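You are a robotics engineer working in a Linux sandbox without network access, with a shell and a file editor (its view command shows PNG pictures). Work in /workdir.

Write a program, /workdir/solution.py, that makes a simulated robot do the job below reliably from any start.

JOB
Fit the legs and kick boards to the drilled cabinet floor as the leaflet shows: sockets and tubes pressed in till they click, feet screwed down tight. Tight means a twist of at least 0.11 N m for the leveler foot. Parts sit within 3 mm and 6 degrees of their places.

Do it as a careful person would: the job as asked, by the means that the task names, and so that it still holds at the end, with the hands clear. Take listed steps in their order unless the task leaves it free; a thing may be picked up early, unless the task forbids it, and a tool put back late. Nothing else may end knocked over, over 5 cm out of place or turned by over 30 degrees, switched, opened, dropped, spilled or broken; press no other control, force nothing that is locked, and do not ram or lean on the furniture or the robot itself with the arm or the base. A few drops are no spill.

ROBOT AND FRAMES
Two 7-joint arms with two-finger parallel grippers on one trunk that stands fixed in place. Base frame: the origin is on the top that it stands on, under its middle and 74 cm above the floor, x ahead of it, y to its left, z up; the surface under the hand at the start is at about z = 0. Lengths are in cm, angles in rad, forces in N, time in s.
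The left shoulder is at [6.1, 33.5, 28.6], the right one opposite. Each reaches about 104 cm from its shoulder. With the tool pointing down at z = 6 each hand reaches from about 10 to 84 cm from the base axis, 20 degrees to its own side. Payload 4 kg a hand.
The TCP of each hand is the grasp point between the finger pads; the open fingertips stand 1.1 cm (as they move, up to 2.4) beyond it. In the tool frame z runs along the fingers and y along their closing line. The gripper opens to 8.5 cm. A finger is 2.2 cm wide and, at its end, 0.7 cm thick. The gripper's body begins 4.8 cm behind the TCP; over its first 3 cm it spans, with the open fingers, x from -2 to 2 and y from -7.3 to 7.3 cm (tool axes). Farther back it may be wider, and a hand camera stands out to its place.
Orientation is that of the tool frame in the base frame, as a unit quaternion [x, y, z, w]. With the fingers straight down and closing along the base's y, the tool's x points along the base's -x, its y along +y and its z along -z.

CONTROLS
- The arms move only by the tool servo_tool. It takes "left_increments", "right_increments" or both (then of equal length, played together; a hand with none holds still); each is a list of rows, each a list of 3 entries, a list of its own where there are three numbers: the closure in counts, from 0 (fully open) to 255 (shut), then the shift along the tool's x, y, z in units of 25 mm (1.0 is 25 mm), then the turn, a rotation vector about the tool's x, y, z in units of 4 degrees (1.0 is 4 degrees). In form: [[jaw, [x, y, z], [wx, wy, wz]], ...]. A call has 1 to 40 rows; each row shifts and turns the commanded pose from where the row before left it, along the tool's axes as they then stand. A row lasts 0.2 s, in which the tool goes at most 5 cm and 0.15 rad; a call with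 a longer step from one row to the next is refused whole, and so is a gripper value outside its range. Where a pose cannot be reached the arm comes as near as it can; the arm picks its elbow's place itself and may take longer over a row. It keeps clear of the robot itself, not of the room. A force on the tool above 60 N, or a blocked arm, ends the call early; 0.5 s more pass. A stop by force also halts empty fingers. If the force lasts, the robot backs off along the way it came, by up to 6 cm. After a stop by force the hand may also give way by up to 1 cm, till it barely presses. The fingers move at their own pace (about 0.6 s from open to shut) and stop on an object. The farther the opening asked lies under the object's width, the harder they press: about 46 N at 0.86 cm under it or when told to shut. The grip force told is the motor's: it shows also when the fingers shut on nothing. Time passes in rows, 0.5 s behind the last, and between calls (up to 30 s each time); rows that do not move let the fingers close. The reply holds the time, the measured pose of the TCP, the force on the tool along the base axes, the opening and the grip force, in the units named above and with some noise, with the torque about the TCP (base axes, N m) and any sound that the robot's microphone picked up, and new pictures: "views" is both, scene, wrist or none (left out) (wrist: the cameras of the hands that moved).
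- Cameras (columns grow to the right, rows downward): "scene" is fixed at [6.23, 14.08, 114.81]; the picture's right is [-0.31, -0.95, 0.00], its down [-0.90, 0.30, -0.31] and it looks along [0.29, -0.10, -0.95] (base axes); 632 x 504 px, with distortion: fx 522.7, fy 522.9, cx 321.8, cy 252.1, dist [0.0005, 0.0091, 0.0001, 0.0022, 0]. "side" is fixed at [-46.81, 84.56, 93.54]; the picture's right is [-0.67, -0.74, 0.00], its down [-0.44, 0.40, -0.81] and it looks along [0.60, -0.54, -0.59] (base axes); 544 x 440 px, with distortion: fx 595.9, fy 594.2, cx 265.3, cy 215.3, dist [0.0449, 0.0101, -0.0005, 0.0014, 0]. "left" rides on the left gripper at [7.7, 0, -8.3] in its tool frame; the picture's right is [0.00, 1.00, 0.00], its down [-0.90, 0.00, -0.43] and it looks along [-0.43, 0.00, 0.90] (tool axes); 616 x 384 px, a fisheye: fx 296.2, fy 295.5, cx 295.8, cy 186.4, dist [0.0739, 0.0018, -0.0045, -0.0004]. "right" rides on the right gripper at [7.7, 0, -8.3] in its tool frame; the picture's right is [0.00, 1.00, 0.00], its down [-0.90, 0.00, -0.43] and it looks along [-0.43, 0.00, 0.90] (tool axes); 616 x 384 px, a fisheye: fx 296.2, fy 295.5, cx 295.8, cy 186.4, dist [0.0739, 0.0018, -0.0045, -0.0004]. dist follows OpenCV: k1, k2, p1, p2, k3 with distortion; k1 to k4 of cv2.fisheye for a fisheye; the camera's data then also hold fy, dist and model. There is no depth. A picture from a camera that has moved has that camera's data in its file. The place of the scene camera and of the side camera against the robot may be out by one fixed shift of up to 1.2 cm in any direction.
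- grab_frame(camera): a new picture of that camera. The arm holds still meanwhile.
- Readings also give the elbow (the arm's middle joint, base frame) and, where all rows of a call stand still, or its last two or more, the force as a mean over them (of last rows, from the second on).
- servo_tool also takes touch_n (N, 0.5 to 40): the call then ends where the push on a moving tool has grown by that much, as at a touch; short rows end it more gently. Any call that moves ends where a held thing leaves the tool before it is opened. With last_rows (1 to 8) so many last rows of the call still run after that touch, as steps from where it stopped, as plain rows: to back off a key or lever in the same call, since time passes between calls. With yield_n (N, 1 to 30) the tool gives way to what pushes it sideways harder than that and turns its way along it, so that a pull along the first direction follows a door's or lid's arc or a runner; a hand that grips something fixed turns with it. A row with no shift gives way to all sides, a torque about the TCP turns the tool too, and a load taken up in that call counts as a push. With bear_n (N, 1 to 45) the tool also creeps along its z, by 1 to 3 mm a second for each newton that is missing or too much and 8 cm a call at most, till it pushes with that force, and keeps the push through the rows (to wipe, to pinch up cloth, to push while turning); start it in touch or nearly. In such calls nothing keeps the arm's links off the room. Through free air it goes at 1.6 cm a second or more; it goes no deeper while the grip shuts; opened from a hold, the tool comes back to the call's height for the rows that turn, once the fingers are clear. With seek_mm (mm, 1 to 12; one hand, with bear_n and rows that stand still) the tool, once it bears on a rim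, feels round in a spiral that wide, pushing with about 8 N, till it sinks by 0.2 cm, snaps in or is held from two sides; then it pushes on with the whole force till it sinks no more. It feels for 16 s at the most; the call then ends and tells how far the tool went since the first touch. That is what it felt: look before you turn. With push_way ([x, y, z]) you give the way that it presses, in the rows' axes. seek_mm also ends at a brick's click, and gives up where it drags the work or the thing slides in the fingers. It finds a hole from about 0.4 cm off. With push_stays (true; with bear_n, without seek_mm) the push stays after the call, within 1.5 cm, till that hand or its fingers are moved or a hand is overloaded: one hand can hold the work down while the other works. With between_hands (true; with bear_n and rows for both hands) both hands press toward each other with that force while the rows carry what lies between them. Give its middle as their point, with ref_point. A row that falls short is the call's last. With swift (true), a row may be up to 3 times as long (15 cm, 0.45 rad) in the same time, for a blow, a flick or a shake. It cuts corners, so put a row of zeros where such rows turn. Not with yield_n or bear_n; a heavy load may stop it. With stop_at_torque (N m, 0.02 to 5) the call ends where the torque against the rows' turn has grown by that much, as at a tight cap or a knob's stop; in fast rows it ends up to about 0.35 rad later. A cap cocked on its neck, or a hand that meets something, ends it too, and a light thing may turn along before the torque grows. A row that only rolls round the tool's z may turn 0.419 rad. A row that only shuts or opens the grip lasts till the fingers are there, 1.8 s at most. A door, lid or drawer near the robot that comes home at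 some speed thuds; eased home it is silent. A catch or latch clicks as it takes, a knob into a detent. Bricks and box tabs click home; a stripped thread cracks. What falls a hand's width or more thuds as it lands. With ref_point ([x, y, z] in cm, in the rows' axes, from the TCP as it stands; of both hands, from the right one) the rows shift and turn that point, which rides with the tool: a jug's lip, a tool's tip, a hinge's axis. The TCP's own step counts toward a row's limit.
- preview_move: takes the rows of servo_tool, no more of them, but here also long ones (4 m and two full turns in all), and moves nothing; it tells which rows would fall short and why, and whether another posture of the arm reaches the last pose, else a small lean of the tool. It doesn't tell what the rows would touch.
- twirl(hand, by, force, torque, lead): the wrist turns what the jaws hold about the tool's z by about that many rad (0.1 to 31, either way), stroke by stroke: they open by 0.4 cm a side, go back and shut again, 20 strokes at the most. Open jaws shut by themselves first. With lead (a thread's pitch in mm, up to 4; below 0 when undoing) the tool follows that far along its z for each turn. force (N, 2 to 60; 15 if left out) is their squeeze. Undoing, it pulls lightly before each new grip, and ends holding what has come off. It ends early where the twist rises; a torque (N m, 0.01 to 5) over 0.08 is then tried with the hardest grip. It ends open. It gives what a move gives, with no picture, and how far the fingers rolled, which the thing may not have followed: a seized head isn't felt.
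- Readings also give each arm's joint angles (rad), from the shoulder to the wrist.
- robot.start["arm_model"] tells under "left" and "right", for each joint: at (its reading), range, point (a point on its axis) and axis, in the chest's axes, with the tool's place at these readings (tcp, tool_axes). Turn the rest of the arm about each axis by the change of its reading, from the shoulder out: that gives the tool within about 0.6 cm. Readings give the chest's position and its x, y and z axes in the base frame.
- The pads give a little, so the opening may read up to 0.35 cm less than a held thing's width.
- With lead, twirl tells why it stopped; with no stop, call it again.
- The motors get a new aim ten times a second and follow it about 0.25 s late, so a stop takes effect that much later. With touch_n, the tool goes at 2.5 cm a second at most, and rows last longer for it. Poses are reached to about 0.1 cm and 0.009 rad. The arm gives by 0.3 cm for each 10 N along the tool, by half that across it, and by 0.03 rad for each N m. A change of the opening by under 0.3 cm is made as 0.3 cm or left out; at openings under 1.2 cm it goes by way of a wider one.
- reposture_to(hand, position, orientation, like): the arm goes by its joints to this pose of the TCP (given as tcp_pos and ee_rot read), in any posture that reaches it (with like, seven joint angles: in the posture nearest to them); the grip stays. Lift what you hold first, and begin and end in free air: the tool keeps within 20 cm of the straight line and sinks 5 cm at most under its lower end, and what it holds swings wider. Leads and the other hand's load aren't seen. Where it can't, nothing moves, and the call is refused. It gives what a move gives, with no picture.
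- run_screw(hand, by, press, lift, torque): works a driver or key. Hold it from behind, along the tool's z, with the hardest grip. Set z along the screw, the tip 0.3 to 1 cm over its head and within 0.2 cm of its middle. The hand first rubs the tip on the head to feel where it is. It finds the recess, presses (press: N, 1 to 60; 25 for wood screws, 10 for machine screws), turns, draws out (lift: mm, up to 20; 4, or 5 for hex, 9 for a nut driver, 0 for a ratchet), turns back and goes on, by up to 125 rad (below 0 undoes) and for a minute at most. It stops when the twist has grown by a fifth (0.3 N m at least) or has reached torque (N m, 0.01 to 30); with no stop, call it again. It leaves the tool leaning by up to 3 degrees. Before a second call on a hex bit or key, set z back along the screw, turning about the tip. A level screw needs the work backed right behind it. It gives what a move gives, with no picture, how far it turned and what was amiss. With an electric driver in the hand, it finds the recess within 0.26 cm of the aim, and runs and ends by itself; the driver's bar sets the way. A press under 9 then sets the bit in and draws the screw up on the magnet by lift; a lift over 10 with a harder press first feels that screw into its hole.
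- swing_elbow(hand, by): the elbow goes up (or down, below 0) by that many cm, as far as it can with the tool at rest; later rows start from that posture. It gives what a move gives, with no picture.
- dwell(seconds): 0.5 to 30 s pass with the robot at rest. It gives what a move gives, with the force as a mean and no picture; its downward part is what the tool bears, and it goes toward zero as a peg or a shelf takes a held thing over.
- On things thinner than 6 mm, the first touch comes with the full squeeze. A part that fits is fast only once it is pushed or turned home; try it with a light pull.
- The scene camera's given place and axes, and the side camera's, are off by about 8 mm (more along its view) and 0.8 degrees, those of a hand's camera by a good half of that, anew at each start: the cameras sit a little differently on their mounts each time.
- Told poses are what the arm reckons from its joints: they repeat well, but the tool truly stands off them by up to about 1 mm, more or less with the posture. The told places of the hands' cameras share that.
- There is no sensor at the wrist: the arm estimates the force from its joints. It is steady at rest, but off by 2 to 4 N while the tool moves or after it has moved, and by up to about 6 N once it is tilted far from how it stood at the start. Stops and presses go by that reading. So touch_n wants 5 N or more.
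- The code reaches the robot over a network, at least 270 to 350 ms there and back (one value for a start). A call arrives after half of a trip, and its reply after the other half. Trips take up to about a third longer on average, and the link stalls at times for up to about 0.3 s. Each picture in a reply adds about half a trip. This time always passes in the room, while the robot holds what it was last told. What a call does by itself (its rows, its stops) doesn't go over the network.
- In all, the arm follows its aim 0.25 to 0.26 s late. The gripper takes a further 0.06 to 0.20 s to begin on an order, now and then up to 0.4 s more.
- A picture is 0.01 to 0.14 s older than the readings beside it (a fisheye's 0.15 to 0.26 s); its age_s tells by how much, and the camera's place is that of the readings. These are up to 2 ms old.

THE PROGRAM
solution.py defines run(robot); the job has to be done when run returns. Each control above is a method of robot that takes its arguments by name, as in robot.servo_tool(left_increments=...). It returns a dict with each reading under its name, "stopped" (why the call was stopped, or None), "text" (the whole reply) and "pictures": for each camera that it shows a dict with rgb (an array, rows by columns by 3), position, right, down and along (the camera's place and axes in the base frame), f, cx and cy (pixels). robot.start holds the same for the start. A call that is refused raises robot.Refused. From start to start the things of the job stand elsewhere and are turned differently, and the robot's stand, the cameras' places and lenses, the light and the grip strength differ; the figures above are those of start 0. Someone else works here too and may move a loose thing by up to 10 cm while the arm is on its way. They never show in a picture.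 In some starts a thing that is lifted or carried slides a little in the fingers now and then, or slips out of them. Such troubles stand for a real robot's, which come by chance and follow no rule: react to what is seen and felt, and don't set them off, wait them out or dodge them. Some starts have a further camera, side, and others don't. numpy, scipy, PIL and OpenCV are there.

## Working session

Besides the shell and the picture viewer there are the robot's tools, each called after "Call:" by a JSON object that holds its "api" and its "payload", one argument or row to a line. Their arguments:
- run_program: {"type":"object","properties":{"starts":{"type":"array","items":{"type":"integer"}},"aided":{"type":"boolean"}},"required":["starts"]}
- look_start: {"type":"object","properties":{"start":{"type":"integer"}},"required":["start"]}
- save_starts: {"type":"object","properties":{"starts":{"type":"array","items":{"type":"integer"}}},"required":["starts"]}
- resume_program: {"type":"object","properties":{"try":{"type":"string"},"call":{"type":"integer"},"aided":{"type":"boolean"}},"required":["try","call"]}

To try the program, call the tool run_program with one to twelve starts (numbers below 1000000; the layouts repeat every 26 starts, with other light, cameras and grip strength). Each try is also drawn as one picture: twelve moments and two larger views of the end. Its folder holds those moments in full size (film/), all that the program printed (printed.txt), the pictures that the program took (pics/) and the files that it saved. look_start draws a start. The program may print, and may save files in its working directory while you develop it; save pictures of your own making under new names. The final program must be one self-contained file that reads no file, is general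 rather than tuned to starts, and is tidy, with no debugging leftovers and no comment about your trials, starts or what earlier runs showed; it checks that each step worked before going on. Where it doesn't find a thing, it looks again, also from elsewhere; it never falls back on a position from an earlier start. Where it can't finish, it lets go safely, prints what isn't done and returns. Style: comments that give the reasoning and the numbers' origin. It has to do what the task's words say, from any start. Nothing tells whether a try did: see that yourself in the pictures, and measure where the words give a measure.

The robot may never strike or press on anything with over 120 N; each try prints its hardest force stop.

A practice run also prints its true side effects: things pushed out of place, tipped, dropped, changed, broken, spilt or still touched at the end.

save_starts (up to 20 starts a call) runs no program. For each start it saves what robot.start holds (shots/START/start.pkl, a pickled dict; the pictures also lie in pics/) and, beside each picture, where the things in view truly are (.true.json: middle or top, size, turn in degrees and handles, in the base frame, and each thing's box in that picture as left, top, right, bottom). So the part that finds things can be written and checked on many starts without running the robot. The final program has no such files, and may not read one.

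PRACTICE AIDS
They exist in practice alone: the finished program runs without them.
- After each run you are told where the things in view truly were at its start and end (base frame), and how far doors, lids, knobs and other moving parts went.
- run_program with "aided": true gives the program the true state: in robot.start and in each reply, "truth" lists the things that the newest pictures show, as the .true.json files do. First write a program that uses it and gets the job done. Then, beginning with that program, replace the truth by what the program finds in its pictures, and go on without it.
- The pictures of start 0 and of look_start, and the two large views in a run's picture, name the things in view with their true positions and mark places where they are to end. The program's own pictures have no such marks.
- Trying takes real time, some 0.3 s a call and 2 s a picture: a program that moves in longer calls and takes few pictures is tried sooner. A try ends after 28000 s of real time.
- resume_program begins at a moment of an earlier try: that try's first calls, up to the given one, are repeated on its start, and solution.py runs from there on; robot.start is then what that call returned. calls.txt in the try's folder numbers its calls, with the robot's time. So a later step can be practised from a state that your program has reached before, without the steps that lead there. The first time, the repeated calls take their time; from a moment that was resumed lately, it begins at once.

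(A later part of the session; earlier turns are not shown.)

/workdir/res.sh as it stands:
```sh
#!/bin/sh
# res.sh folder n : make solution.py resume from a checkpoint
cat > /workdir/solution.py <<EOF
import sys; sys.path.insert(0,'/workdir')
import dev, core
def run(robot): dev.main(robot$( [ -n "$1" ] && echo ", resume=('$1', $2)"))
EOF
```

```bash
cd /workdir && sort runs/027_start535/printed.txt | uniq -c | cut -c1-400; echo; sort runs/027_start526/printed.txt | uniq -c | cut -c1-300; echo; cat runs/027_start521/printed.txt | cut -c1-300; cat dev.py | head -120; cat src/p2*
```

```text
      1 Giving up: a tube cannot be fitted.
      1 Not fitted: 2 x tube, 1 x long board, 1 x short board, 1 x connector, 4 x foot.
      1 Setback: a tube is not where it was.
     16 Setback: the left arm refuses a move: it found no way there; nothing moved.

      1 Giving up: a tube cannot be fitted.
      1 Not fitted: 1 x tube, 1 x long board, 1 x short board, 1 x connector, 4 x foot.
      1 Setback: a socket does not show in the fingers as it was taken.
      1 Setback: a socket has been set down by feel.
     15 Setback: the hand has met something on its way to a tube.

Setback: the cabinet floor is not where it was.
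All parts are fitted.
# development harness: logs every call, keeps checkpoints and picture states
import sys; sys.path.insert(0,'/workdir')
import core, pickle, traceback, re, time
from core import *
np.set_printoptions(precision=2,suppress=True,linewidth=200)
KIND={'drilled cabinet floor':'floor','long kick board':'long board','short kick board':'short board','corner connector':'connector','leveler socket':'socket','leveler tube':'tube','leveler foot':'foot'}
LOG=open('log.txt','w'); S=dict(n=0,t=0,truth=[],job=None,looks=[],depth=0)
def log(*a): print('  '*S['depth']+' '.join(str(x) for x in a),file=LOG,flush=True)
def rv(p): return Rotation.from_matrix(p[:3,:3]).as_rotvec()/DEG
class Proxy:
    def __init__(s,r): s.r=r; s.start=r.start; s.Refused=r.Refused
    def __getattr__(s,name):
        def f(**k):
            try: r=getattr(s.r,name)(**k)
            except s.Refused as e: log('REFUSED',name,e); raise
            S['n']+=1; S['t']=r.get('t',S['t']); S['last']=(name,k,r)
            if re.search('slip|slid|left the|drop|thud',r.get('text','')): log('TEXT',name,[l[:200] for l in r['text'].split('\n') if re.search('slip|slid|left the|drop|thud',l)])
            if name=='twirl': log('TWIRL',r.get('fingers rolled'),k['torque'],[l for l in r['text'].split('\n') if re.match('fingers|strokes|stopped|heard',l)],[(t['centre'],t['yaw'],t['tilt']) for t in r.get('truth',[]) if t['name']=='leveler foot' and t['centre'][2]>9])
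            if 'truth' in r and r['truth']: S['truth']=r['truth']
            return r
        return f
def vs(t):
    c=t.middle()
    if t.kind in BOARDS: c=place(t.pose@shift([0,2.35,4.5]))
    if t.kind=='connector': c=place(t.pose@shift([.4,.4,4.5]))
    T=[u for u in S['truth'] if KIND.get(u['name'])==t.kind]
    s='%s %s tilt %.1f sc %.2f'%(t.kind,c,math.acos(np.clip(t.pose[2,2],-1,1))/DEG,t.score)
    if T:
        u=min(T,key=lambda u:length(c-u['centre'])); s+=' ERR %s ttilt %s'%(c-u['centre'],u.get('tilt'))
        if t.kind not in ROUND: s+=' dyaw %.1f'%((heading(t.pose)/DEG-u['yaw']+180)%360-180)
    return s
def wrap(cls,name,before=None,after=None,quiet=False):
    if not hasattr(cls,name): return
    f=getattr(cls,name)
    def g(self,*a,**k):
        x=before(self,*a,**k) if before else None
        if not quiet: log('>',name,*[getattr(v,'side',getattr(v,'kind',v if isinstance(v,(str,int,float)) else '')) for v in a]); S['depth']+=1
        try:
            r=f(self,*a,**k)
            if after: after(self,r,x,*a,**k)
            return r
        except Setback as e:
            if not getattr(e,'seen',0): log('!! SETBACK',e); e.seen=1
            raise
        finally:
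            if not quiet: S['depth']-=1
    setattr(cls,name,g)
def called(arm,r,x,control,aim,**k):
    rows=k.get(arm.side+'_increments',[]); d=inv(arm.tool)@aim
    o={a:b for a,b in k.items() if a not in(arm.side+'_increments','hand','position','orientation','like','push_way')}
    extra=[l for l in S['last'][2]['text'].split('\n') if re.search('heard|slip|reach|felt|went|sank|stopp|twist|left the',l) and 'increments' not in l]
    log('#%d %.0fs %s %s%s %s'%(S['n'],S['t'],arm.side[0].upper(),control[:5],len(rows) or '',o or ''),'at',place(arm.tool),'off',place(aim)-place(arm.tool),'F',np.array(S['last'][2][arm.side+'_contact_force']).round(1),'w',arm.width,'q',arm.q.round(1) if control[0]=='r' or control=='twirl' else '',(arm.stopped or '').replace('the force on the tool changed by as much as was asked','TOUCH')[:90],' | '.join(extra)[:300])
wrap(Arm,'call',after=called,quiet=True)
def looked(job,v,x,arm):
    log('#%d look %d'%(S['n'],len(S['looks'])),arm.side)
    cv2.imwrite('look%03d.png'%len(S['looks']),v.rgb[...,::-1].astype(np.uint8))
    S['looks'].append(dict(n=S['n'],side=arm.side,picture={k:w for k,w in S['last'][2]['pictures'][arm.side].items() if k!='rgb'},truth=S['truth'],state=state(job)))
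    pickle.dump(S['looks'][-1],open('look%03d.pkl'%(len(S['looks'])-1),'wb'))
def state(job):
    r=job.robot; job.robot=None
    for a in job.arms: a.robot=None
    b=pickle.dumps(job); job.robot=r
    for a in job.arms: a.robot=r
    return b
def restore(b,robot=None):
    job=pickle.loads(b); job.robot=robot
    for a in job.arms: a.robot=robot
    import devlib; return devlib.patch(job)
wrap(Job,'look',after=looked,quiet=True)
def checkpoint(job,*a):
    open('state%04d.pkl'%S['n'],'wb').write(state(job)); log('== checkpoint',S['n'],*a,'t',S['t'],'cpu %.0f'%time.process_time())
wrap(Job,'step',before=checkpoint)
wrap(Job,'survey',after=lambda j,r,x:[log(vs(t)) for t in j.things()])
wrap(Job,'choose',after=lambda j,p,x,*a:log('plan',p.arm.side,'cost %.1f grip %.1f'%(p.cost,p.grip.cost),p.part.middle(),'->',p.goal.middle(),'seat' if p.goal.seat is not None else 'STAGE' if p.put else 'SHOVE','tilt %.0f'%p.goal.tilt(),'z',p.pick.tool[:3,2],(p.put or p.pick).tool[:3,2],'open',p.pick.opening,(p.put or p.pick).opening))
wrap(Job,'make_way',after=lambda j,p,x,*a:log('way',p and (p.arm.side,p.part.kind,p.part.middle(),p.goal.middle())))
wrap(Job,'refit_part',after=lambda j,r,x,p,*a:log('part',vs(p),'moved',p.middle()-x),before=lambda j,p,*a:p.middle(),quiet=True)
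wrap(Job,'refit_load',after=lambda j,r,x,a,*b:log('load',vs(a.load),'change',place(a.hold@inv(x)),rv(a.hold@inv(x)).round(1)),before=lambda j,a,*b:a.hold,quiet=True)
wrap(Job,'follow_floor',after=lambda j,r,x,*b:log('floor',r,vs(j.floor),'change',place(j.floor.pose)-place(x),rv(j.floor.pose@inv(x))),before=lambda j,*b:j.floor.pose,quiet=True)
wrap(Job,'read_ends',after=lambda j,r,x,t,v:abs(t.bore-x)>1e-6 and log('ends %.2f -> %.2f'%(x,t.bore),t.middle(),t.pose[:3,2]),before=lambda j,t,v:t.bore,quiet=True)
wrap(Job,'review',after=lambda j,r,x,*a:[log(vs(t)) for t in j.things() if t.seat is None and t.kind in SEATS])
wrap(Job,'target',after=lambda j,r,x,k,seat,v:log('target',place(inv(j.floor.pose)@r),*[vs(b) for b in j.fitted() if b.kind in BOARDS]) if k=='connector' else 0,quiet=True)
wrap(Job,'over_seat',after=lambda j,r,x,p,*a:log('over',r if r is None else '%.2f'%r,'askew %.1f'%(j.askew(p)/DEG),vs(p)),quiet=True)
for n in ('put_away','press','inspect','carry_on','come_for','pick_up','shove','close_up','check_ends','insert','set_down','screw','recover','finish'): wrap(Job,n)
wrap(Job,'study',after=lambda j,r,x,p:log('studied',len(r),'kept' if p in j.parts else 'REJECTED',vs(p),'first: '+x),before=lambda j,p:vs(p))
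def let_fall(job,arm):
    log('DROP',arm.load.kind,'from',arm.load.middle())
    arm.opening=min(arm.width+2.5,8.5); load,arm.load=arm.load,None
    arm.rows([np.eye(4)]*3); arm.load=load; arm.fingers(0)
def drops(kinds,then=True):
    def go(job):
        job.survey(); dice=np.random.default_rng(int(abs(job.arms[0].robot.start['left_tcp_pos'][0])*100))
        for kind in kinds:
            checkpoint(job,'drop',kind)
            try:
                P=job.planner(); parts=job.loose(kind); plans=[p for p in (P.best(u,u,[u],False) for u in parts) if p]
                if not plans: log('NO PICK',kind); continue
                plan=plans[dice.integers(len(plans))]; tool=job.come_for(plan)
                if tool is None: continue
                job.pick_up(plan,tool); arm=plan.arm
                if dice.random()<.6:
                    way=(place(job.floor.pose)+dice.uniform(-15,15,3)-place(arm.tool))*[1,1,0]*dice.uniform(.3,1)
                    q=arm.postures(np.array([shift(way+2*Z)@arm.tool]),job.obstacles(arm))
                    if np.isfinite(q[1][0]) and arm.hand_gaps(np.array([shift(way+2*Z)@arm.tool]),arm.hand_balls(),job.obstacles(arm))[0]>2 and gaps((arm.load.points()+way+2*Z)[None],0,job.obstacles(arm))[0]>2: job.go(arm,q[0][0])
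                let_fall(job,arm)
            except Setback as e:
                try: job.recover()
                except Setback as e: pass
        if then: 
            try: job.assemble()
            except Setback as e: print('gave up',e)
        job.finish()
    return go
def hazard(chance,then=Job.run):
    """whole job with deliberate drops: in the lift, or on the way"""
    def go(job):
        dice=np.random.default_rng(int(abs(job.arms[0].robot.start['left_tcp_pos'][0])*100)); H=dict(mode=None,done=set())
        pick,rise,repose=Job.pick_up,Arm.rise,Arm.repose
        def pick_up(self,plan,tool):
            key=plan.part.kind,self.missing(plan.part.kind); c=chance.get(plan.part.kind,0) if isinstance(chance,dict) else chance
            H['mode']=None if key in H['done'] or dice.random()>c else 'lift' if dice.random()<.55 else 'way'

# ======================================================================== the robot's geometry

FULL_OPENING = 8.5
DOWN = turn(Y, math.pi)              # fingers down, the camera on the side of -x
# The hand camera in the tool frame: x to the picture's right, y down it, z along the view.
CAMERA = shift([7.7, 0, -8.3]) @ turn(Y, -math.asin(0.43)) @ turn(Z, math.pi / 2)


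def tip_reach(opening):
    """How far the fingertips stand beyond the TCP: they swing on 5.67 cm links (fitted to touches)."""
    return math.sqrt(5.67 ** 2 - (max(opening, 1.1) / 2 - 0.55) ** 2) - 3.2


def pad_balls(opening):
    """The finger pads (2.2 x 0.7 x 3.8 cm) in the tool frame, as rows of x, y, z, radius."""
    y, tip = opening / 2, tip_reach(opening)
    one = [(x, y + 0.35, tip - back, 0.35) for x in (-0.75, 0, 0.75) for back in (0.35, 1.1, 2.0, 3.0)]
    one += [(x, y + out, tip, 0) for x in (-1.1, 1.1) for out in (0, 0.7)]
    return np.vstack([one, np.multiply(one, [1, -1, 1, 1])])


def body_balls(opening):
    """The rest of the hand likewise: links, palm, hand camera and the wrist's sensor housing."""
    y, tip = opening / 2, tip_reach(opening)
    knuckle, root = np.array([y + 2.2, tip - 5.0]), np.array([5.2 + y / 4, -8.4])
    hinge, pivot = np.array([y + 0.7, tip - 4.6]), np.array([1.3, -7.6])
    one = [(0, y + 0.65, tip - 2.6, 0.7)]
    one += [(x, y + 1.1, tip - 3.8, 0.9) for x in (-0.5, 0.5)]
    one += [(x, *(knuckle + s * (root - knuckle)), 1.1) for x in (-0.5, 0.5) for s in (0, 0.35, 0.7, 1)]
    one += [(x, *(hinge + s * (pivot - hinge)), 1.0) for x in (-1, 1) for s in (0, 0.4, 0.8)]
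    one += [(0, 2.0, -8.6, 2.6), (0, 4.2, -8.8, 1.7), (6.2, 2.8, -18.2, 2.2)]
    middle = [(0, 0, -10.8, 4.0), (0, 0, -14, 4.2), (5, 0, -11.5, 1.8), (8.2, 0, -9.4, 3.0),
              (6.2, 0, -18.2, 2.4)]
    return np.vstack([one, np.multiply(one, [1, -1, 1, 1]), middle])


class Chain:
    """One arm's kinematics, from the model that the robot tells."""

    def __init__(self, start, side):
        model, chest = start["arm_model"][side], np.array(start["chest position"])
        self.limits = np.array(model["range"])
        self.axes, self.points = unit(np.array(model["axis"])), np.array(model["point"]) + chest
        self.tool = shift(np.array(model["tcp"]) + chest)
        self.tool[:3, :3] = Rotation.from_matrix(np.transpose(model["tool_axes"])).as_matrix()
        # Refer all to zero readings, where the arm stands straight up with axes along z and y.
        self.tool, self.points, self.axes = self.forward(-np.array(model["at"]))
        self.signs = np.sign(self.axes.sum(1))

    def forward(self, q):
        """The tool's pose, and a point and the axis of each joint."""
        q = np.asarray(q, float)
        link = np.tile(np.eye(4), q.shape[:-1] + (1, 1))
        points, axes = [], []
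        for i, (point, axis) in enumerate(zip(self.points, self.axes)):
            points.append(link[..., :3, :3] @ point + place(link))
            axes.append(link[..., :3, :3] @ axis)
            link = link @ turn(axis, q[..., i])
            link[..., :3, 3] = points[-1] - link[..., :3, :3] @ point
        return link @ self.tool, np.stack(points, -2), np.stack(axes, -2)

    def follow(self, q, pose, steps=3):
        """Joints for a nearby pose by the least change, as the robot's servo finds them."""
        for _ in range(steps):
            tool, points, axes = self.forward(q)
            lever = np.cross(axes, place(tool)[..., None, :] - points)
            rows = np.concatenate([lever / 30, axes], -1)      # 30 cm count as much as 1 rad
            off = pose[..., :3, :3] @ np.swapaxes(tool[..., :3, :3], -1, -2)
            spin = (off - np.swapaxes(off, -1, -2))[..., [2, 0, 1], [1, 2, 0]] / 2
            error = np.concatenate([(place(pose) - place(tool)) / 30, spin], -1)[..., None]
            q = q + (rows @ np.linalg.solve(np.swapaxes(rows, -1, -2) @ rows + 1e-3 * np.eye(6), error))[..., 0]
        return q

    def postures(self, poses):
        """Joints (n x 14 x 7) for n tool poses: seven leans of the elbow, the wrist bent either way.

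        The closed form is that of a ball shoulder and a ball wrist; NaN where there is none.
        """
        upper, fore = self.points[3, 2] - self.points[1, 2], self.points[5, 2] - self.points[3, 2]
        shoulder = np.array([*self.points[0, :2], self.points[1, 2]])
        aside = self.points[2, 1] - self.points[0, 1], self.points[4, 1] - self.points[2, 1]
        wrist = (place(poses) - (self.tool[2, 3] - self.points[5, 2]) * poses[:, :3, 2] - shoulder)[:, None]
        q3 = np.array([0, -0.5, 0.5, -1.0, 1.0, -1.5, 1.5]) + 0 * wrist[..., 0]
        sideways = 0.0
        with np.errstate(invalid="ignore"):
            for _ in range(3):      # the links' small side offsets, by iteration
                square = (wrist ** 2).sum(-1) - aside[1] ** 2 - 2 * aside[0] * sideways + aside[0] ** 2
                q4 = np.arccos((square - upper ** 2 - fore ** 2) / (2 * upper * fore)) + 0 * q3
                sideways = fore * np.sin(q4) * np.sin(q3) + aside[1] * np.cos(q3) + aside[0]
            ahead = fore * np.sin(q4) * np.cos(q3) - aside[1] * np.sin(q3)
            out = np.sqrt(wrist[..., 0] ** 2 + wrist[..., 1] ** 2 - sideways ** 2)
            q1 = np.arctan2(wrist[..., 1], wrist[..., 0]) - np.arctan2(sideways, out)
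            q2 = np.arctan2(out, wrist[..., 2]) - np.arctan2(ahead, upper + fore * np.cos(q4))
            arm = turn(Z, q1) @ turn(Y, q2) @ turn(Z, q3) @ turn(Y, q4)
            rest = np.swapaxes(arm[..., :3, :3], -1, -2) @ poses[:, None, :3, :3] @ self.tool[:3, :3].T
            q5, q6 = np.arctan2(rest[..., 1, 2], rest[..., 0, 2]), np.arccos(rest[..., 2, 2])
            q7 = np.arctan2(rest[..., 2, 1], -rest[..., 2, 0])
            q = np.concatenate([np.stack([q1, q2, q3, q4, q5, q6, q7], -1),
                                np.stack([q1, q2, q3, q4, q5 + math.pi, -q6, q7 + math.pi], -1)], 1)
            return (q * self.signs + math.pi) % (2 * math.pi) - math.pi

    def room(self, q):
        """How far the joint nearest to its end is from it."""
        return np.minimum(q - self.limits[:, 0], self.limits[:, 1] - q).min(-1)

    # Balls along the links, as shares of the way from one joint's point to another's.
    LINKS = np.array([(1, 3, 0, 7.0), (1, 3, 0.2, 6.3), (1, 3, 0.4, 5.3), (1, 3, 0.6, 5.3), (1, 3, 0.8, 6.3),
                      (3, 5, 0, 7.0), (3, 5, 0.22, 5.8), (3, 5, 0.44, 4.6), (3, 5, 0.63, 4.6),
                      (3, 5, 0.82, 5.2), (5, 6, 0, 5.8), (5, 6, 0.3, 5.0), (5, 6, 0.58, 4.3),
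                      (5, 6, 0.82, 4.3)])

    def link_balls(self, q):
        """Middles and radii of the balls that cover the arm from the shoulder to the hand."""
        points = self.forward(q)[1]
        a, b = points[..., self.LINKS[:, 0].astype(int), :], points[..., self.LINKS[:, 1].astype(int), :]
        return a + self.LINKS[:, 2:3] * (b - a), self.LINKS[:, 3]
```

```bash
cd /workdir && ./res.sh && cat solution.py && sed -n 120,200p dev.py | cut -c1-250; cat src/p1* | sed -n 1,330p
```

```text
import sys; sys.path.insert(0,'/workdir')
import dev, core
def run(robot): dev.main(robot)
            H['mode']=None if key in H['done'] or dice.random()>c else 'lift' if dice.random()<.55 else 'way'
            H['done'].add(key); return pick(self,plan,tool)
        def rise_(self,by,*a,**k):
            if H['mode']=='lift' and self.load: H['mode']=None; rise(self,4.5); let_fall(job,self)
            return rise(self,by,*a,**k)
        def repose_(self,q):
            if H['mode']=='way' and self.load and dice.random()<.7:
                H['mode']=None; repose(self,self.q+(q-self.q)*dice.uniform(.2,1)); let_fall(job,self)
            return repose(self,q)
        Job.pick_up,Arm.rise,Arm.repose=pick_up,rise_,repose_
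        then(job)
    return go
def main(robot,resume=None,then=None):
    p=Proxy(robot)
    try:
        if resume:
            folder,n=resume; S['n']=n
            job=restore(open('/workdir/runs/%s/state%04d.pkl'%(folder,n),'rb').read(),p)
            (then or Job.assemble)(job)
        else:
            job=Job(p); (then or Job.run)(job)
    except Exception:
        log(traceback.format_exc()); print(traceback.format_exc()[-600:])
    print('t',S['t'],'calls',S['n'],'cpu %.0f'%time.process_time())

# ======================================================================== poses and solids

X, Y, Z = np.eye(3)
DEG = math.pi / 180


def shift(v):
    """The pose(s) that shift by v."""
    v = np.asarray(v, float)
    pose = np.tile(np.eye(4), v.shape[:-1] + (1, 1))
    pose[..., :3, 3] = v
    return pose


def turn(axis, angle):
    """The pose(s) that turn about a unit axis through the origin."""
    k = np.cross(np.eye(3), axis)
    angle = np.asarray(angle, float)[..., None, None]
    pose = np.tile(np.eye(4), angle.shape[:-2] + (1, 1))
    pose[..., :3, :3] += np.sin(angle) * k + (1 - np.cos(angle)) * (k @ k)
    return pose


def twist(shift_and_rotvec):
    """The pose of a shift and a rotation vector."""
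    pose = shift(shift_and_rotvec[:3])
    pose[:3, :3] = Rotation.from_rotvec(shift_and_rotvec[3:]).as_matrix()
    return pose


def flat(x, y, yaw, z=0.0):
    return shift([x, y, z]) @ turn(Z, yaw)


def inv(pose):
    return np.linalg.inv(pose)


def place(pose):
    return pose[..., :3, 3]


def heading(pose):
    return math.atan2(pose[1, 0], pose[0, 0])


def carry(pose, points):
    """Points (n x 3) under a pose or under each of several."""
    return np.asarray(points) @ np.swapaxes(pose[..., :3, :3], -1, -2) + pose[..., None, :3, 3]


def length(v):
    return np.linalg.norm(v, axis=-1)


def unit(v):
    return v / np.maximum(length(v), 1e-9)[..., None]


@functools.cache
def ring(count):
    """So many points on the level unit circle."""
    return turn(Z, np.arange(count) * 2 * math.pi / count)[:, :3, 0]


def apart(a, b):
    """Distance and angle between two poses."""
    return length(place(a) - place(b)), Rotation.from_matrix(a[:3, :3].T @ b[:3, :3]).magnitude()


def between(a, b, share):
    """The pose at that share of the straight way from a to b."""
    rotvec = Rotation.from_matrix(a[:3, :3].T @ b[:3, :3]).as_rotvec()
    return shift(share * (place(b) - place(a))) @ a @ twist([0, 0, 0, *(share * rotvec)])


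class Solid(collections.namedtuple("Solid", "pose half round")):
    """A box or (round) a cylinder along its z, by its middle and half sizes."""

    def moved(self, pose):
        return Solid(pose @ self.pose, self.half, self.round)

    def grown(self, by):
        return Solid(self.pose, self.half + by, self.round)

    def distance(self, points):
        """Signed distance of points from the surface."""
        local = np.abs((points - place(self.pose)) @ self.pose[:3, :3])
        if self.round:
            over = np.stack([np.hypot(local[:, 0], local[:, 1]), local[:, 2]], 1) - self.half[1:]
        else:
            over = local - self.half
        return length(np.maximum(over, 0)) + np.minimum(over.max(1), 0)

    def hides(self, eye, points):
        """Which points the solid hides from the eye."""
        o = (eye - place(self.pose)) @ self.pose[:3, :3]
        d = (points - eye) @ self.pose[:3, :3] + 1e-9
        a, b = (-self.half - o) / d, (self.half - o) / d
        enter, leave = np.minimum(a, b).max(1), np.maximum(a, b).min(1)
        if self.round:
            dd = d[:, 0] ** 2 + d[:, 1] ** 2
            middle = -(d[:, :2] @ o[:2]) / dd
            chord = np.sqrt(np.maximum(middle ** 2 - (o[:2] @ o[:2] - self.half[0] ** 2) / dd, 0))
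            enter, leave = np.maximum(enter, middle - chord), np.minimum(leave, middle + chord)
        return (enter < leave) & (enter < 1) & (leave > 0)

    def pieces(self):
        """The solid cut into pieces that are short enough to look straight in a fisheye picture."""
        counts = np.ceil(self.half / 5).astype(int)
        if self.round:
            counts[:2] = 1
        half = self.half / counts
        return [Solid(self.pose @ shift((2 * np.array(index) + 1) * half - self.half), half, self.round)
                for index in np.ndindex(*counts)]

    def corners(self):
        """Points whose hull is the solid."""
        if self.round:
            local = np.vstack([ring(16) - Z, ring(16) + Z])
        else:
            local = list(itertools.product((-1, 1), repeat=3))
        return carry(self.pose, local * self.half)


def box(x0, x1, y0, y1, z0, z1):
    low, high = np.array([x0, y0, z0], float), np.array([x1, y1, z1], float)
    return Solid(shift((low + high) / 2), np.abs(high - low) / 2, False)


def cylinder(radius, z0, z1, x=0.0, y=0.0):
    return Solid(shift([x, y, (z0 + z1) / 2]), np.array([radius, radius, (z1 - z0) / 2]), True)


def gaps(points, radii, solids, far=3.0):
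    """The least gap, up to `far`, between each set of balls (n x m x 3) and the solids."""
    points, radii = points.reshape(-1, 3), np.broadcast_to(radii, points.shape[:-1])
    count, radii = radii.shape, radii.ravel()
    gap = np.full(len(points), far)
    x, y, low = points[:, 0].copy(), points[:, 1].copy(), points[:, 2] - radii - far
    for solid in solids:
        extent = np.abs(solid.pose[:3, :3]) @ solid.half
        middle = place(solid.pose)
        near = np.flatnonzero(low < middle[2] + extent[2])
        near = near[np.abs(y[near] - middle[1]) < extent[1] + far + radii[near]]
        near = near[np.abs(x[near] - middle[0]) < extent[0] + far + radii[near]]
        if len(near):
            gap[near] = np.minimum(gap[near], solid.distance(points[near]) - radii[near])
    return gap.reshape(count).min(-1)


# ======================================================================== the kit and the bench
# Sizes were measured in calibrated hand-camera pictures and by touch. Each part's origin lies in
# the middle of the end that goes down, with z up as the part is fitted.

FLOOR_TOP = 1.8
HOLES = [(-9.5, -7.5), (9.5, -7.5), (-9.5, 7.5), (9.5, 7.5)]    # the front is the floor's -y side
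PITCH = 0.4                          # of a foot's thread, which has three turns
CLIP_OUT = 3.95                      # from a board's middle plane to the axes of its clips
CLIPS = {"long board": ((-10.6, 8.4), 3.4, 4.8), "short board": ((-6.4, 8.6), 5.2, 6.6)}   # x, z, z


def board_shape(kind, half_length):
    along, z0, z1 = CLIPS[kind]
    return ([box(-half_length, half_length, -0.6, 0.6, 0, 9)]
            + [box(x - 0.7, x + 0.7, 0.6, CLIP_OUT - 1.7, z0, z1) for x in along]
            + [cylinder(1.8, z0, z1, x, CLIP_OUT) for x in along])


SHAPES = {
    "floor": [box(-15, 15, -13, 13, 0, FLOOR_TOP)],
    "socket": [cylinder(0.7, 0, 1.2), cylinder(2.8, 1.2, 1.6), cylinder(1.88, 1.6, 4.2)],
    "tube": [cylinder(1.4, 0.12, 8.98), cylinder(1.06, 0, 9.1)],     # bevelled ends, one with a bore
    "foot": [cylinder(0.9, 0, 1.6), cylinder(2.3, 1.6, 3.4)],       # the ribs of its pad stand out to 2.4
    "long board": board_shape("long board", 13.6),
    "short board": board_shape("short board", 11.6),
    # A square core with two channels, open toward +x and +y, between fins.
    "connector": [box(-0.9, 0.9, -0.9, 0.9, 0, 9),
                  box(0.9, 1.7, -0.9, -0.7, 0, 9), box(0.9, 1.7, 0.7, 0.9, 0, 9),
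                  box(-0.9, -0.7, 0.9, 1.7, 0, 9), box(0.7, 0.9, 0.9, 1.7, 0, 9)],
    "racks": [box(-16, 16, y - 2.25, y + 2.25, 0, top) for y, top in ((8, 1.4), (0, 1.4), (-7.5, 1.8))],
    # The leaflet leans back from its lower edge (the origin) on a stand behind it.
    "leaflet": [box(0, 31.2, -21, 21, -0.1, 0.1).moved(turn(Y, -60 * DEG)), box(0, 17, -21, 21, 0, 0.2)],
}
# The holes in them, as x, y and radius.
BORES = {"floor": [(x, y, 0.75) for x, y in HOLES], "socket": [(0, 0, 1.5)], "tube": [(0, 0, 1.0)],
         "racks": [(x, y, radius) for x in (-12.9, -4.3, 4.3, 12.9) for y, radius in ((8, 0.8), (0, 1.7), (-7.5, 1.0))]}
ROUND = ("socket", "tube", "foot")
BOARDS = ("long board", "short board")

# The places in the floor's frame, as the leaflet's view from above has them. The connector's core
# clears the boards' ends by only 0.05 cm, so they are set 0.12 cm off it, within the play of their clips.
CORNER = (HOLES[0][0] - CLIP_OUT, HOLES[0][1] - CLIP_OUT)
SEATS = {
    "socket": [shift([x, y, 0.6]) for x, y in HOLES],
    "tube": [shift([x, y, 2.3]) for x, y in HOLES],
    "foot": [shift([x, y, 9.8]) for x, y in HOLES],
    "long board": [flat(1.1 + 0.12, CORNER[1], 0, FLOOR_TOP)],
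    "short board": [flat(CORNER[0], 1.1 + 0.12, -math.pi / 2, FLOOR_TOP)],
    "connector": [flat(*CORNER, 0, FLOOR_TOP)],
}

# How far over its seat a part first meets what it goes into or over.
ENTRY = {"socket": 1.2, "tube": 2.5, "long board": 6.2, "short board": 4.4, "connector": 9.0, "foot": 1.6}
# How far over its seat it is let go: a foot lies on the start of its thread, and the connector
# slides down the rest by itself, as one finger is then just over a board.
PROUD = {"connector": 2.4, "foot": 1.2}

# The racks are fixed to the table. In their frame: the table's outline, the low holders for the boards
# and the connector, the next bench with its own things and leaflet, and a tripod with its crank.
TABLE = np.array([(-42, -30), (18, -30), (38, -10), (38, 70), (18, 90), (-42, 90)])
FIXTURES = ([box(x - 1.5, x + 1.5, y - 1.9, y + 1.9, 0, 1.6) for x in (-9.5, 9.5) for y in (59.8, 69.3)]
            + [box(-16.3, -15.6, 50.3, 54.5, 0, 1.1), box(-16.3, -12.3, 53.8, 54.5, 0, 1.1)]
            + [box(-60, 30, -130, -35, 0, 8), box(-12, 18, -130, -42, 0, 29)]
            + [cylinder(7, 0, 48, -27, 108), box(-22, -13, 108, 116, 17, 30)])

# The robot's camera post (foot, plate, leaning pole) and the two columns that carry the arms.
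POLE = shift([0, 0, 11]) @ turn(Y, -15.5 * DEG)
POST = [cylinder(5.3, 0, 7), cylinder(4, 7, 11), box(-13, 8, -3.2, 3.2, 9, 13), cylinder(2.4, 0, 100).moved(POLE)]
BEHIND_POST = box(-80, 0, -1, 1, 0, 100).moved(POLE)     # an arm that reaches round the back finds no way out
COLUMNS = {side: [cylinder(4.9, 0, 16, 6, y), cylinder(6.4, 16, 30, 6, y), box(-1, 6, y - 3.6, y + 3.6, 0, 9)]
           for side, y in (("left", 33), ("right", -33))}


class Thing:
    """A part or a piece of furniture; a fitted part has a seat, its pose in the floor's frame."""

    def __init__(self, kind, pose, seat=None):
        self.kind, self.pose, self.seat = kind, pose, seat
        self.score = 0.0             # how well it matched the pictures ...
        self.seen = 0.0              # ... and on how many points of its edges that rests
        self.bore = 0.0              # of a tube: the evidence that its open end is its top
        self.home = False            # it is fitted for good: clicked in, screwed tight
        self.lost = False            # it has gone to a place not yet known
        self.tried = []              # tool poses in which a hand has gone for it
        self.offered = 0             # how often it has been brought to a seat since it was picked up

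    def solids(self):
        return [solid.moved(self.pose) for solid in SHAPES[self.kind]]

    def body(self):
        return max(self.solids(), key=lambda solid: solid.half.prod())

    def points(self):
        return carry(self.pose, balls(self.kind))

    def middle(self):
        return place(self.pose @ shift([0, 0, height(self.kind) / 2]))

    def lowest(self):
        """The height of its lowest point; a board's clips are open and never reach under its edge."""
        return min(solid.corners()[:, 2].min() for solid in ([self.body()] if self.kind in BOARDS else self.solids()))

    def tilt(self):
        """In degrees from upright."""
        return math.acos(np.clip(self.pose[2, 2], -1, 1)) / DEG

    def merit(self):
        """Ranks fits: further edges raise it if they show at least half as well as the rest."""
        return self.score * math.sqrt(self.seen)


def solids_of(things):
    return [solid for thing in things for solid in thing.solids()]


def height(kind):
    return max(solid.pose[2, 3] + solid.half[2] for solid in SHAPES[kind])


@functools.cache
def balls(kind):
    """Small balls all over a part, to check its way while it is carried."""
    points = []
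    for solid in SHAPES[kind]:
        steps = [np.linspace(-h, h, 2 + int(h)) for h in solid.half]
        if solid.round:
            local = [solid.half[0] * out + z * Z for out in ring(8) for z in steps[2]]
        else:
            local = list(itertools.product(*steps))
        points.append(carry(solid.pose, local))
    return np.vstack(points)


def resting(kind, tilt, roll=0):
    """The pose of a kind that lies on the table with its middle over the origin, tilted by degrees."""
    pose = turn(X if kind in BOARDS else Y, tilt * DEG) @ turn(Z, roll * DEG) @ shift([0, 0, -height(kind) / 2])
    return shift(-Thing(kind, pose).lowest() * Z) @ pose


def spun(pose, kind, count):
    """A pose turned about the upright through the thing's middle, in `count` equal steps."""
    middle = shift(Thing(kind, pose).middle())
    return list(middle @ turn(Z, np.arange(count) * 2 * math.pi / count) @ inv(middle) @ pose)


# The tilts at which a kind can lie still, as follows from its shape: a socket also on peg and flange, on
# flange and collar, or on its head; a foot on stem and pad, on its rim, or on its sole; a board on its
# clips or on its face. The connector is the same with its ends exchanged.
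RESTS = {"socket": (0, 29, 109.5, 180), "foot": (0, 49, 90, 180), "tube": (0, 90), "connector": (0, 90),
         "long board": (0, -36, 90), "short board": (0, -48, 90)}
END_OVER = {"tube": shift([0, 0, 9.1]) @ turn(Y, math.pi), "connector": shift([0, 0, 9]) @ turn(unit(X + Y), math.pi)}


@functools.cache
def layings(kind, tilt):
    """The poses of a kind at one of those tilts, turned by steps of 45 degrees; the connector has five faces."""
    rolls = (0, 90, 180, 270, -45) if kind == "connector" and tilt else (0,)
    count = 1 if kind in ROUND and tilt % 180 == 0 else 8
    return [pose for roll in rolls for pose in spun(resting(kind, tilt, roll), kind, count)]
```

Call:
{"api": "run_program", "payload": {
  "starts": [535,526,521],
  "aided": true
}}

```text
start 535: the program ran to its end; ended at 1029 s after 436 calls; force stops 0; side effects: none; picture: runs/028_start535/film.png
truly, at the start (base frame, cm): drilled cabinet floor middle [34.6, -3.5, 0.9], turned -167.0 degrees; long kick board middle [37.8, 42.0, 4.5], turned 53.0 degrees; short kick board middle [37.5, 20.2, 4.5], turned 180.0 degrees; corner connector middle [18.7, 19.1, 4.5], turned 166.0 degrees; leveler socket middle [25.8, -25.3, 2.1], turned -93.0 degrees; leveler socket middle [40.8, -53.2, 2.1], turned 54.0 degrees; leveler socket middle [23.8, -34.1, 2.3], turned 70.0 degrees; leveler socket middle [50.4, -29.5, 2.3], turned -90.0 degrees; leveler tube middle [15.7, -34.7, 1.4], turned 96.0 degrees; leveler tube middle [24.9, -55.6, 1.4], turned -17.0 degrees; leveler tube middle [9.5, -48.5, 1.4], turned 153.0 degrees; leveler tube middle [50.4, -37.5, 4.6], turned -90.0 degrees; leveler foot middle [24.6, -45.0, 1.9], turned -90.0 degrees; leveler foot middle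 [33.2, -45.0, 1.9], turned -90.0 degrees; leveler foot middle [40.8, -40.7, 1.7], turned 70.0 degrees; leveler foot middle [52.8, -50.2, 1.7], turned -159.0 degrees
truly, at the end (base frame, cm): drilled cabinet floor middle [34.6, -3.5, 0.9], turned -167.0 degrees; long kick board middle [37.8, 42.0, 4.5], turned 53.0 degrees; short kick board middle [37.5, 20.2, 4.5], turned 180.0 degrees; corner connector middle [18.7, 19.1, 4.5], turned 166.0 degrees; leveler socket middle [27.0, -12.9, 2.7], turned -60.0 degrees; leveler socket middle [42.2, 5.9, 2.7], turned 172.0 degrees; leveler socket middle [23.6, 1.7, 2.7], turned -126.0 degrees; leveler socket middle [45.5, -8.7, 2.7], turned -106.0 degrees; leveler tube middle [15.7, -34.7, 1.4], turned 96.0 degrees; leveler tube middle [27.0, -12.9, 6.9], turned -32.0 degrees; leveler tube middle [9.5, -48.5, 1.4], turned 153.0 degrees; leveler tube middle [45.5, -8.7, 6.9], turned -47.0 degrees; leveler foot middle [24.6, -45.0, 1.9], turned -90.0 degrees; leveler foot middle [33.2, -45.0, 1.9], turned -90.0 degrees; leveler foot middle [40.8, -40.7, 1.7], turned 70.0 degrees; leveler foot middle [52.8, -50.2, 1.7], turned -159.0 degrees
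Setback: the left arm refuses a move: it found no way there; nothing moved.
Setback: the left arm refuses a move: it found no way there; nothing moved.
Setback: the left arm refuses a move: it found no way there; nothing moved.
Setback: the left arm refuses a move: it found no way there; nothing moved.
Setback: the left arm refuses a move: it found no way there; nothing moved.
Setback: the left arm refuses a move: it found no way there; nothing moved.
Setback: the left arm refuses a move: it found no way there; nothing moved.
Setback: the left arm refuses a move: it found no way there; nothing moved.
Setback: the left arm refuses a move: it found no way there; nothing moved.
Setback: the left arm refuses a move: it found no way there; nothing moved.
Setback: the left arm refuses a move: it found no way there; nothing moved.
Setback: the left arm refuses a move: it found no way there; nothing moved.
Setback: the left arm refuses a move: it found no way there; nothing moved.
Setback: the left arm refuses a move: it found no way there; nothing moved.
Setback: the left arm refuses a move: it found no way there; nothing moved.
Setback: the left arm refuses a move: it found no way there; nothing moved.
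Giving up: a tube cannot be fitted.
Not fitted: 2 x tube, 1 x long board, 1 x short board, 1 x connector, 4 x foot.
t 1028.5 calls 400 cpu 61

start 526: the program ran to its end; ended at 1125 s after 387 calls; force stops 0; side effects: none; picture: runs/028_start526/film.png
truly, at the start (base frame, cm): drilled cabinet floor middle [38.1, 17.0, 0.9], turned -97.0 degrees; long kick board middle [29.2, 52.8, 4.5], turned 163.0 degrees; short kick board middle [37.5, 40.2, 4.5], turned 180.0 degrees; corner connector middle [16.3, 35.8, 4.5], turned -161.0 degrees; leveler socket middle [12.8, -1.2, 2.1], turned -69.0 degrees; leveler socket middle [33.8, -18.0, 2.3], turned -179.0 degrees; leveler socket middle [41.8, -9.5, 2.3], turned -90.0 degrees; leveler socket middle [49.9, -5.4, 2.1], turned -177.0 degrees; leveler tube middle [5.1, -22.1, 1.4], turned -138.0 degrees; leveler tube middle [14.8, 9.6, 1.4], turned -77.0 degrees; leveler tube middle [29.0, -34.0, 1.4], turned 107.0 degrees; leveler tube middle [50.4, -17.5, 4.6], turned -90.0 degrees; leveler foot middle [23.2, -13.6, 1.7], turned -135.0 degrees; leveler foot middle [33.2, -25.0, 1.9], turned -90.0 degrees; leveler foot middle [14.7, -14.3, 1.7], turned -173.0 degrees; leveler foot middle [52.9, -30.8, 1.7], turned 103.0 degrees
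truly, at the end (base frame, cm): drilled cabinet floor middle [37.9, 16.9, 0.9], turned -96.0 degrees; long kick board middle [29.2, 52.8, 4.5], turned 163.0 degrees; short kick board middle [37.5, 40.2, 4.5], turned 180.0 degrees; corner connector middle [16.3, 35.8, 4.5], turned -161.0 degrees; leveler socket middle [31.6, 27.2, 2.7], turned -155.0 degrees; leveler socket middle [46.5, 25.5, 2.7], turned -170.0 degrees; leveler socket middle [44.3, 6.6, 2.7], turned -82.0 degrees; leveler socket middle [29.4, 8.3, 2.7], turned 168.0 degrees; leveler tube middle [37.9, 16.6, 3.2], turned -45.0 degrees; leveler tube middle [31.6, 27.2, 6.9], turned -81.0 degrees; leveler tube middle [44.3, 6.6, 6.9], turned -111.0 degrees; leveler tube middle [46.5, 25.5, 6.9], turned -52.0 degrees; leveler foot middle [23.2, -13.6, 1.7], turned -135.0 degrees; leveler foot middle [33.2, -25.0, 1.9], turned -90.0 degrees; leveler foot middle [14.7, -14.3, 1.7], turned -173.0 degrees; leveler foot middle [52.9, -30.8, 1.7], turned 103.0 degrees
Setback: the hand has met something on its way to a tube.
Setback: the hand has met something on its way to a tube.
Setback: the hand has met something on its way to a tube.
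Setback: the hand has met something on its way to a tube.
Setback: the hand has met something on its way to a tube.
Setback: the hand has met something on its way to a tube.
Setback: the hand has met something on its way to a tube.
Setback: the hand has met something on its way to a tube.
Setback: the hand has met something on its way to a tube.
Setback: the hand has met something on its way to a tube.
Setback: the hand has met something on its way to a tube.
Setback: the hand has met something on its way to a tube.
Setback: the hand has met something on its way to a tube.
Setback: the hand has met something on its way to a tube.
Setback: the hand has met something on its way to a tube.
Giving up: a tube cannot be fitted.
Not fitted: 1 x tube, 1 x long board, 1 x short board, 1 x connector, 4 x foot.
t 1124.9 calls 387 cpu 76

start 521: the program ran to its end; ended at 1433 s after 427 calls; force stops 0; side effects: none; picture: runs/028_start521/film.png
truly, at the start (base frame, cm): drilled cabinet floor middle [36.4, 7.0, 0.9], turned -93.0 degrees; long kick board middle [41.6, 49.2, 4.5], turned 39.0 degrees; short kick board middle [43.4, 29.2, 4.5], turned 4.0 degrees; corner connector middle [18.8, 20.6, 4.5], turned -137.0 degrees; leveler socket middle [12.5, -10.3, 2.1], turned -115.0 degrees; leveler socket middle [33.2, -19.5, 2.3], turned -90.0 degrees; leveler socket middle [41.8, -19.5, 2.3], turned -90.0 degrees; leveler socket middle [50.4, -19.5, 2.3], turned -90.0 degrees; leveler tube middle [12.0, 3.6, 1.4], turned 23.0 degrees; leveler tube middle [1.9, -11.9, 1.4], turned 35.0 degrees; leveler tube middle [17.2, -40.4, 1.4], turned 23.0 degrees; leveler tube middle [29.8, -44.5, 1.4], turned 19.0 degrees; leveler foot middle [12.3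, -22.0, 1.7], turned -3.0 degrees; leveler foot middle [48.5, -46.2, 1.7], turned -115.0 degrees; leveler foot middle [25.8, -24.2, 1.7], turned 178.0 degrees; leveler foot middle [42.9, -38.5, 1.8], turned 176.0 degrees
truly, at the end (base frame, cm): drilled cabinet floor middle [36.2, 6.9, 0.9], turned -100.0 degrees; long kick board middle [27.0, 7.3, 6.3], turned -100.0 degrees; short kick board middle [39.3, 17.5, 6.3], turned 170.0 degrees; corner connector middle [27.7, 21.5, 6.3], turned -99.0 degrees; leveler socket middle [27.2, -1.2, 2.7], turned -66.0 degrees; leveler socket middle [42.0, -3.8, 2.7], turned -40.0 degrees; leveler socket middle [30.5, 17.5, 2.7], turned 28.0 degrees; leveler socket middle [45.3, 14.9, 2.7], turned -41.0 degrees; leveler tube middle [27.2, -1.2, 6.9], turned 125.0 degrees; leveler tube middle [30.5, 17.5, 6.9], turned -100.0 degrees; leveler tube middle [45.3, 14.9, 6.9], turned -70.0 degrees; leveler tube middle [42.0, -3.8, 6.9], turned -55.0 degrees; leveler foot middle [27.2, -1.2, 11.5], turned -126.0 degrees; leveler foot middle [45.3, 14.9, 11.5], turned -35.0 degrees; leveler foot middle [42.0, -3.8, 11.6], turned -115.0 degrees; leveler foot middle [30.5, 17.5, 11.6], turned -34.0 degrees
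Setback: the hand has met something on its way to a long board.
All parts are fitted.
t 1432.6 calls 427 cpu 78
```

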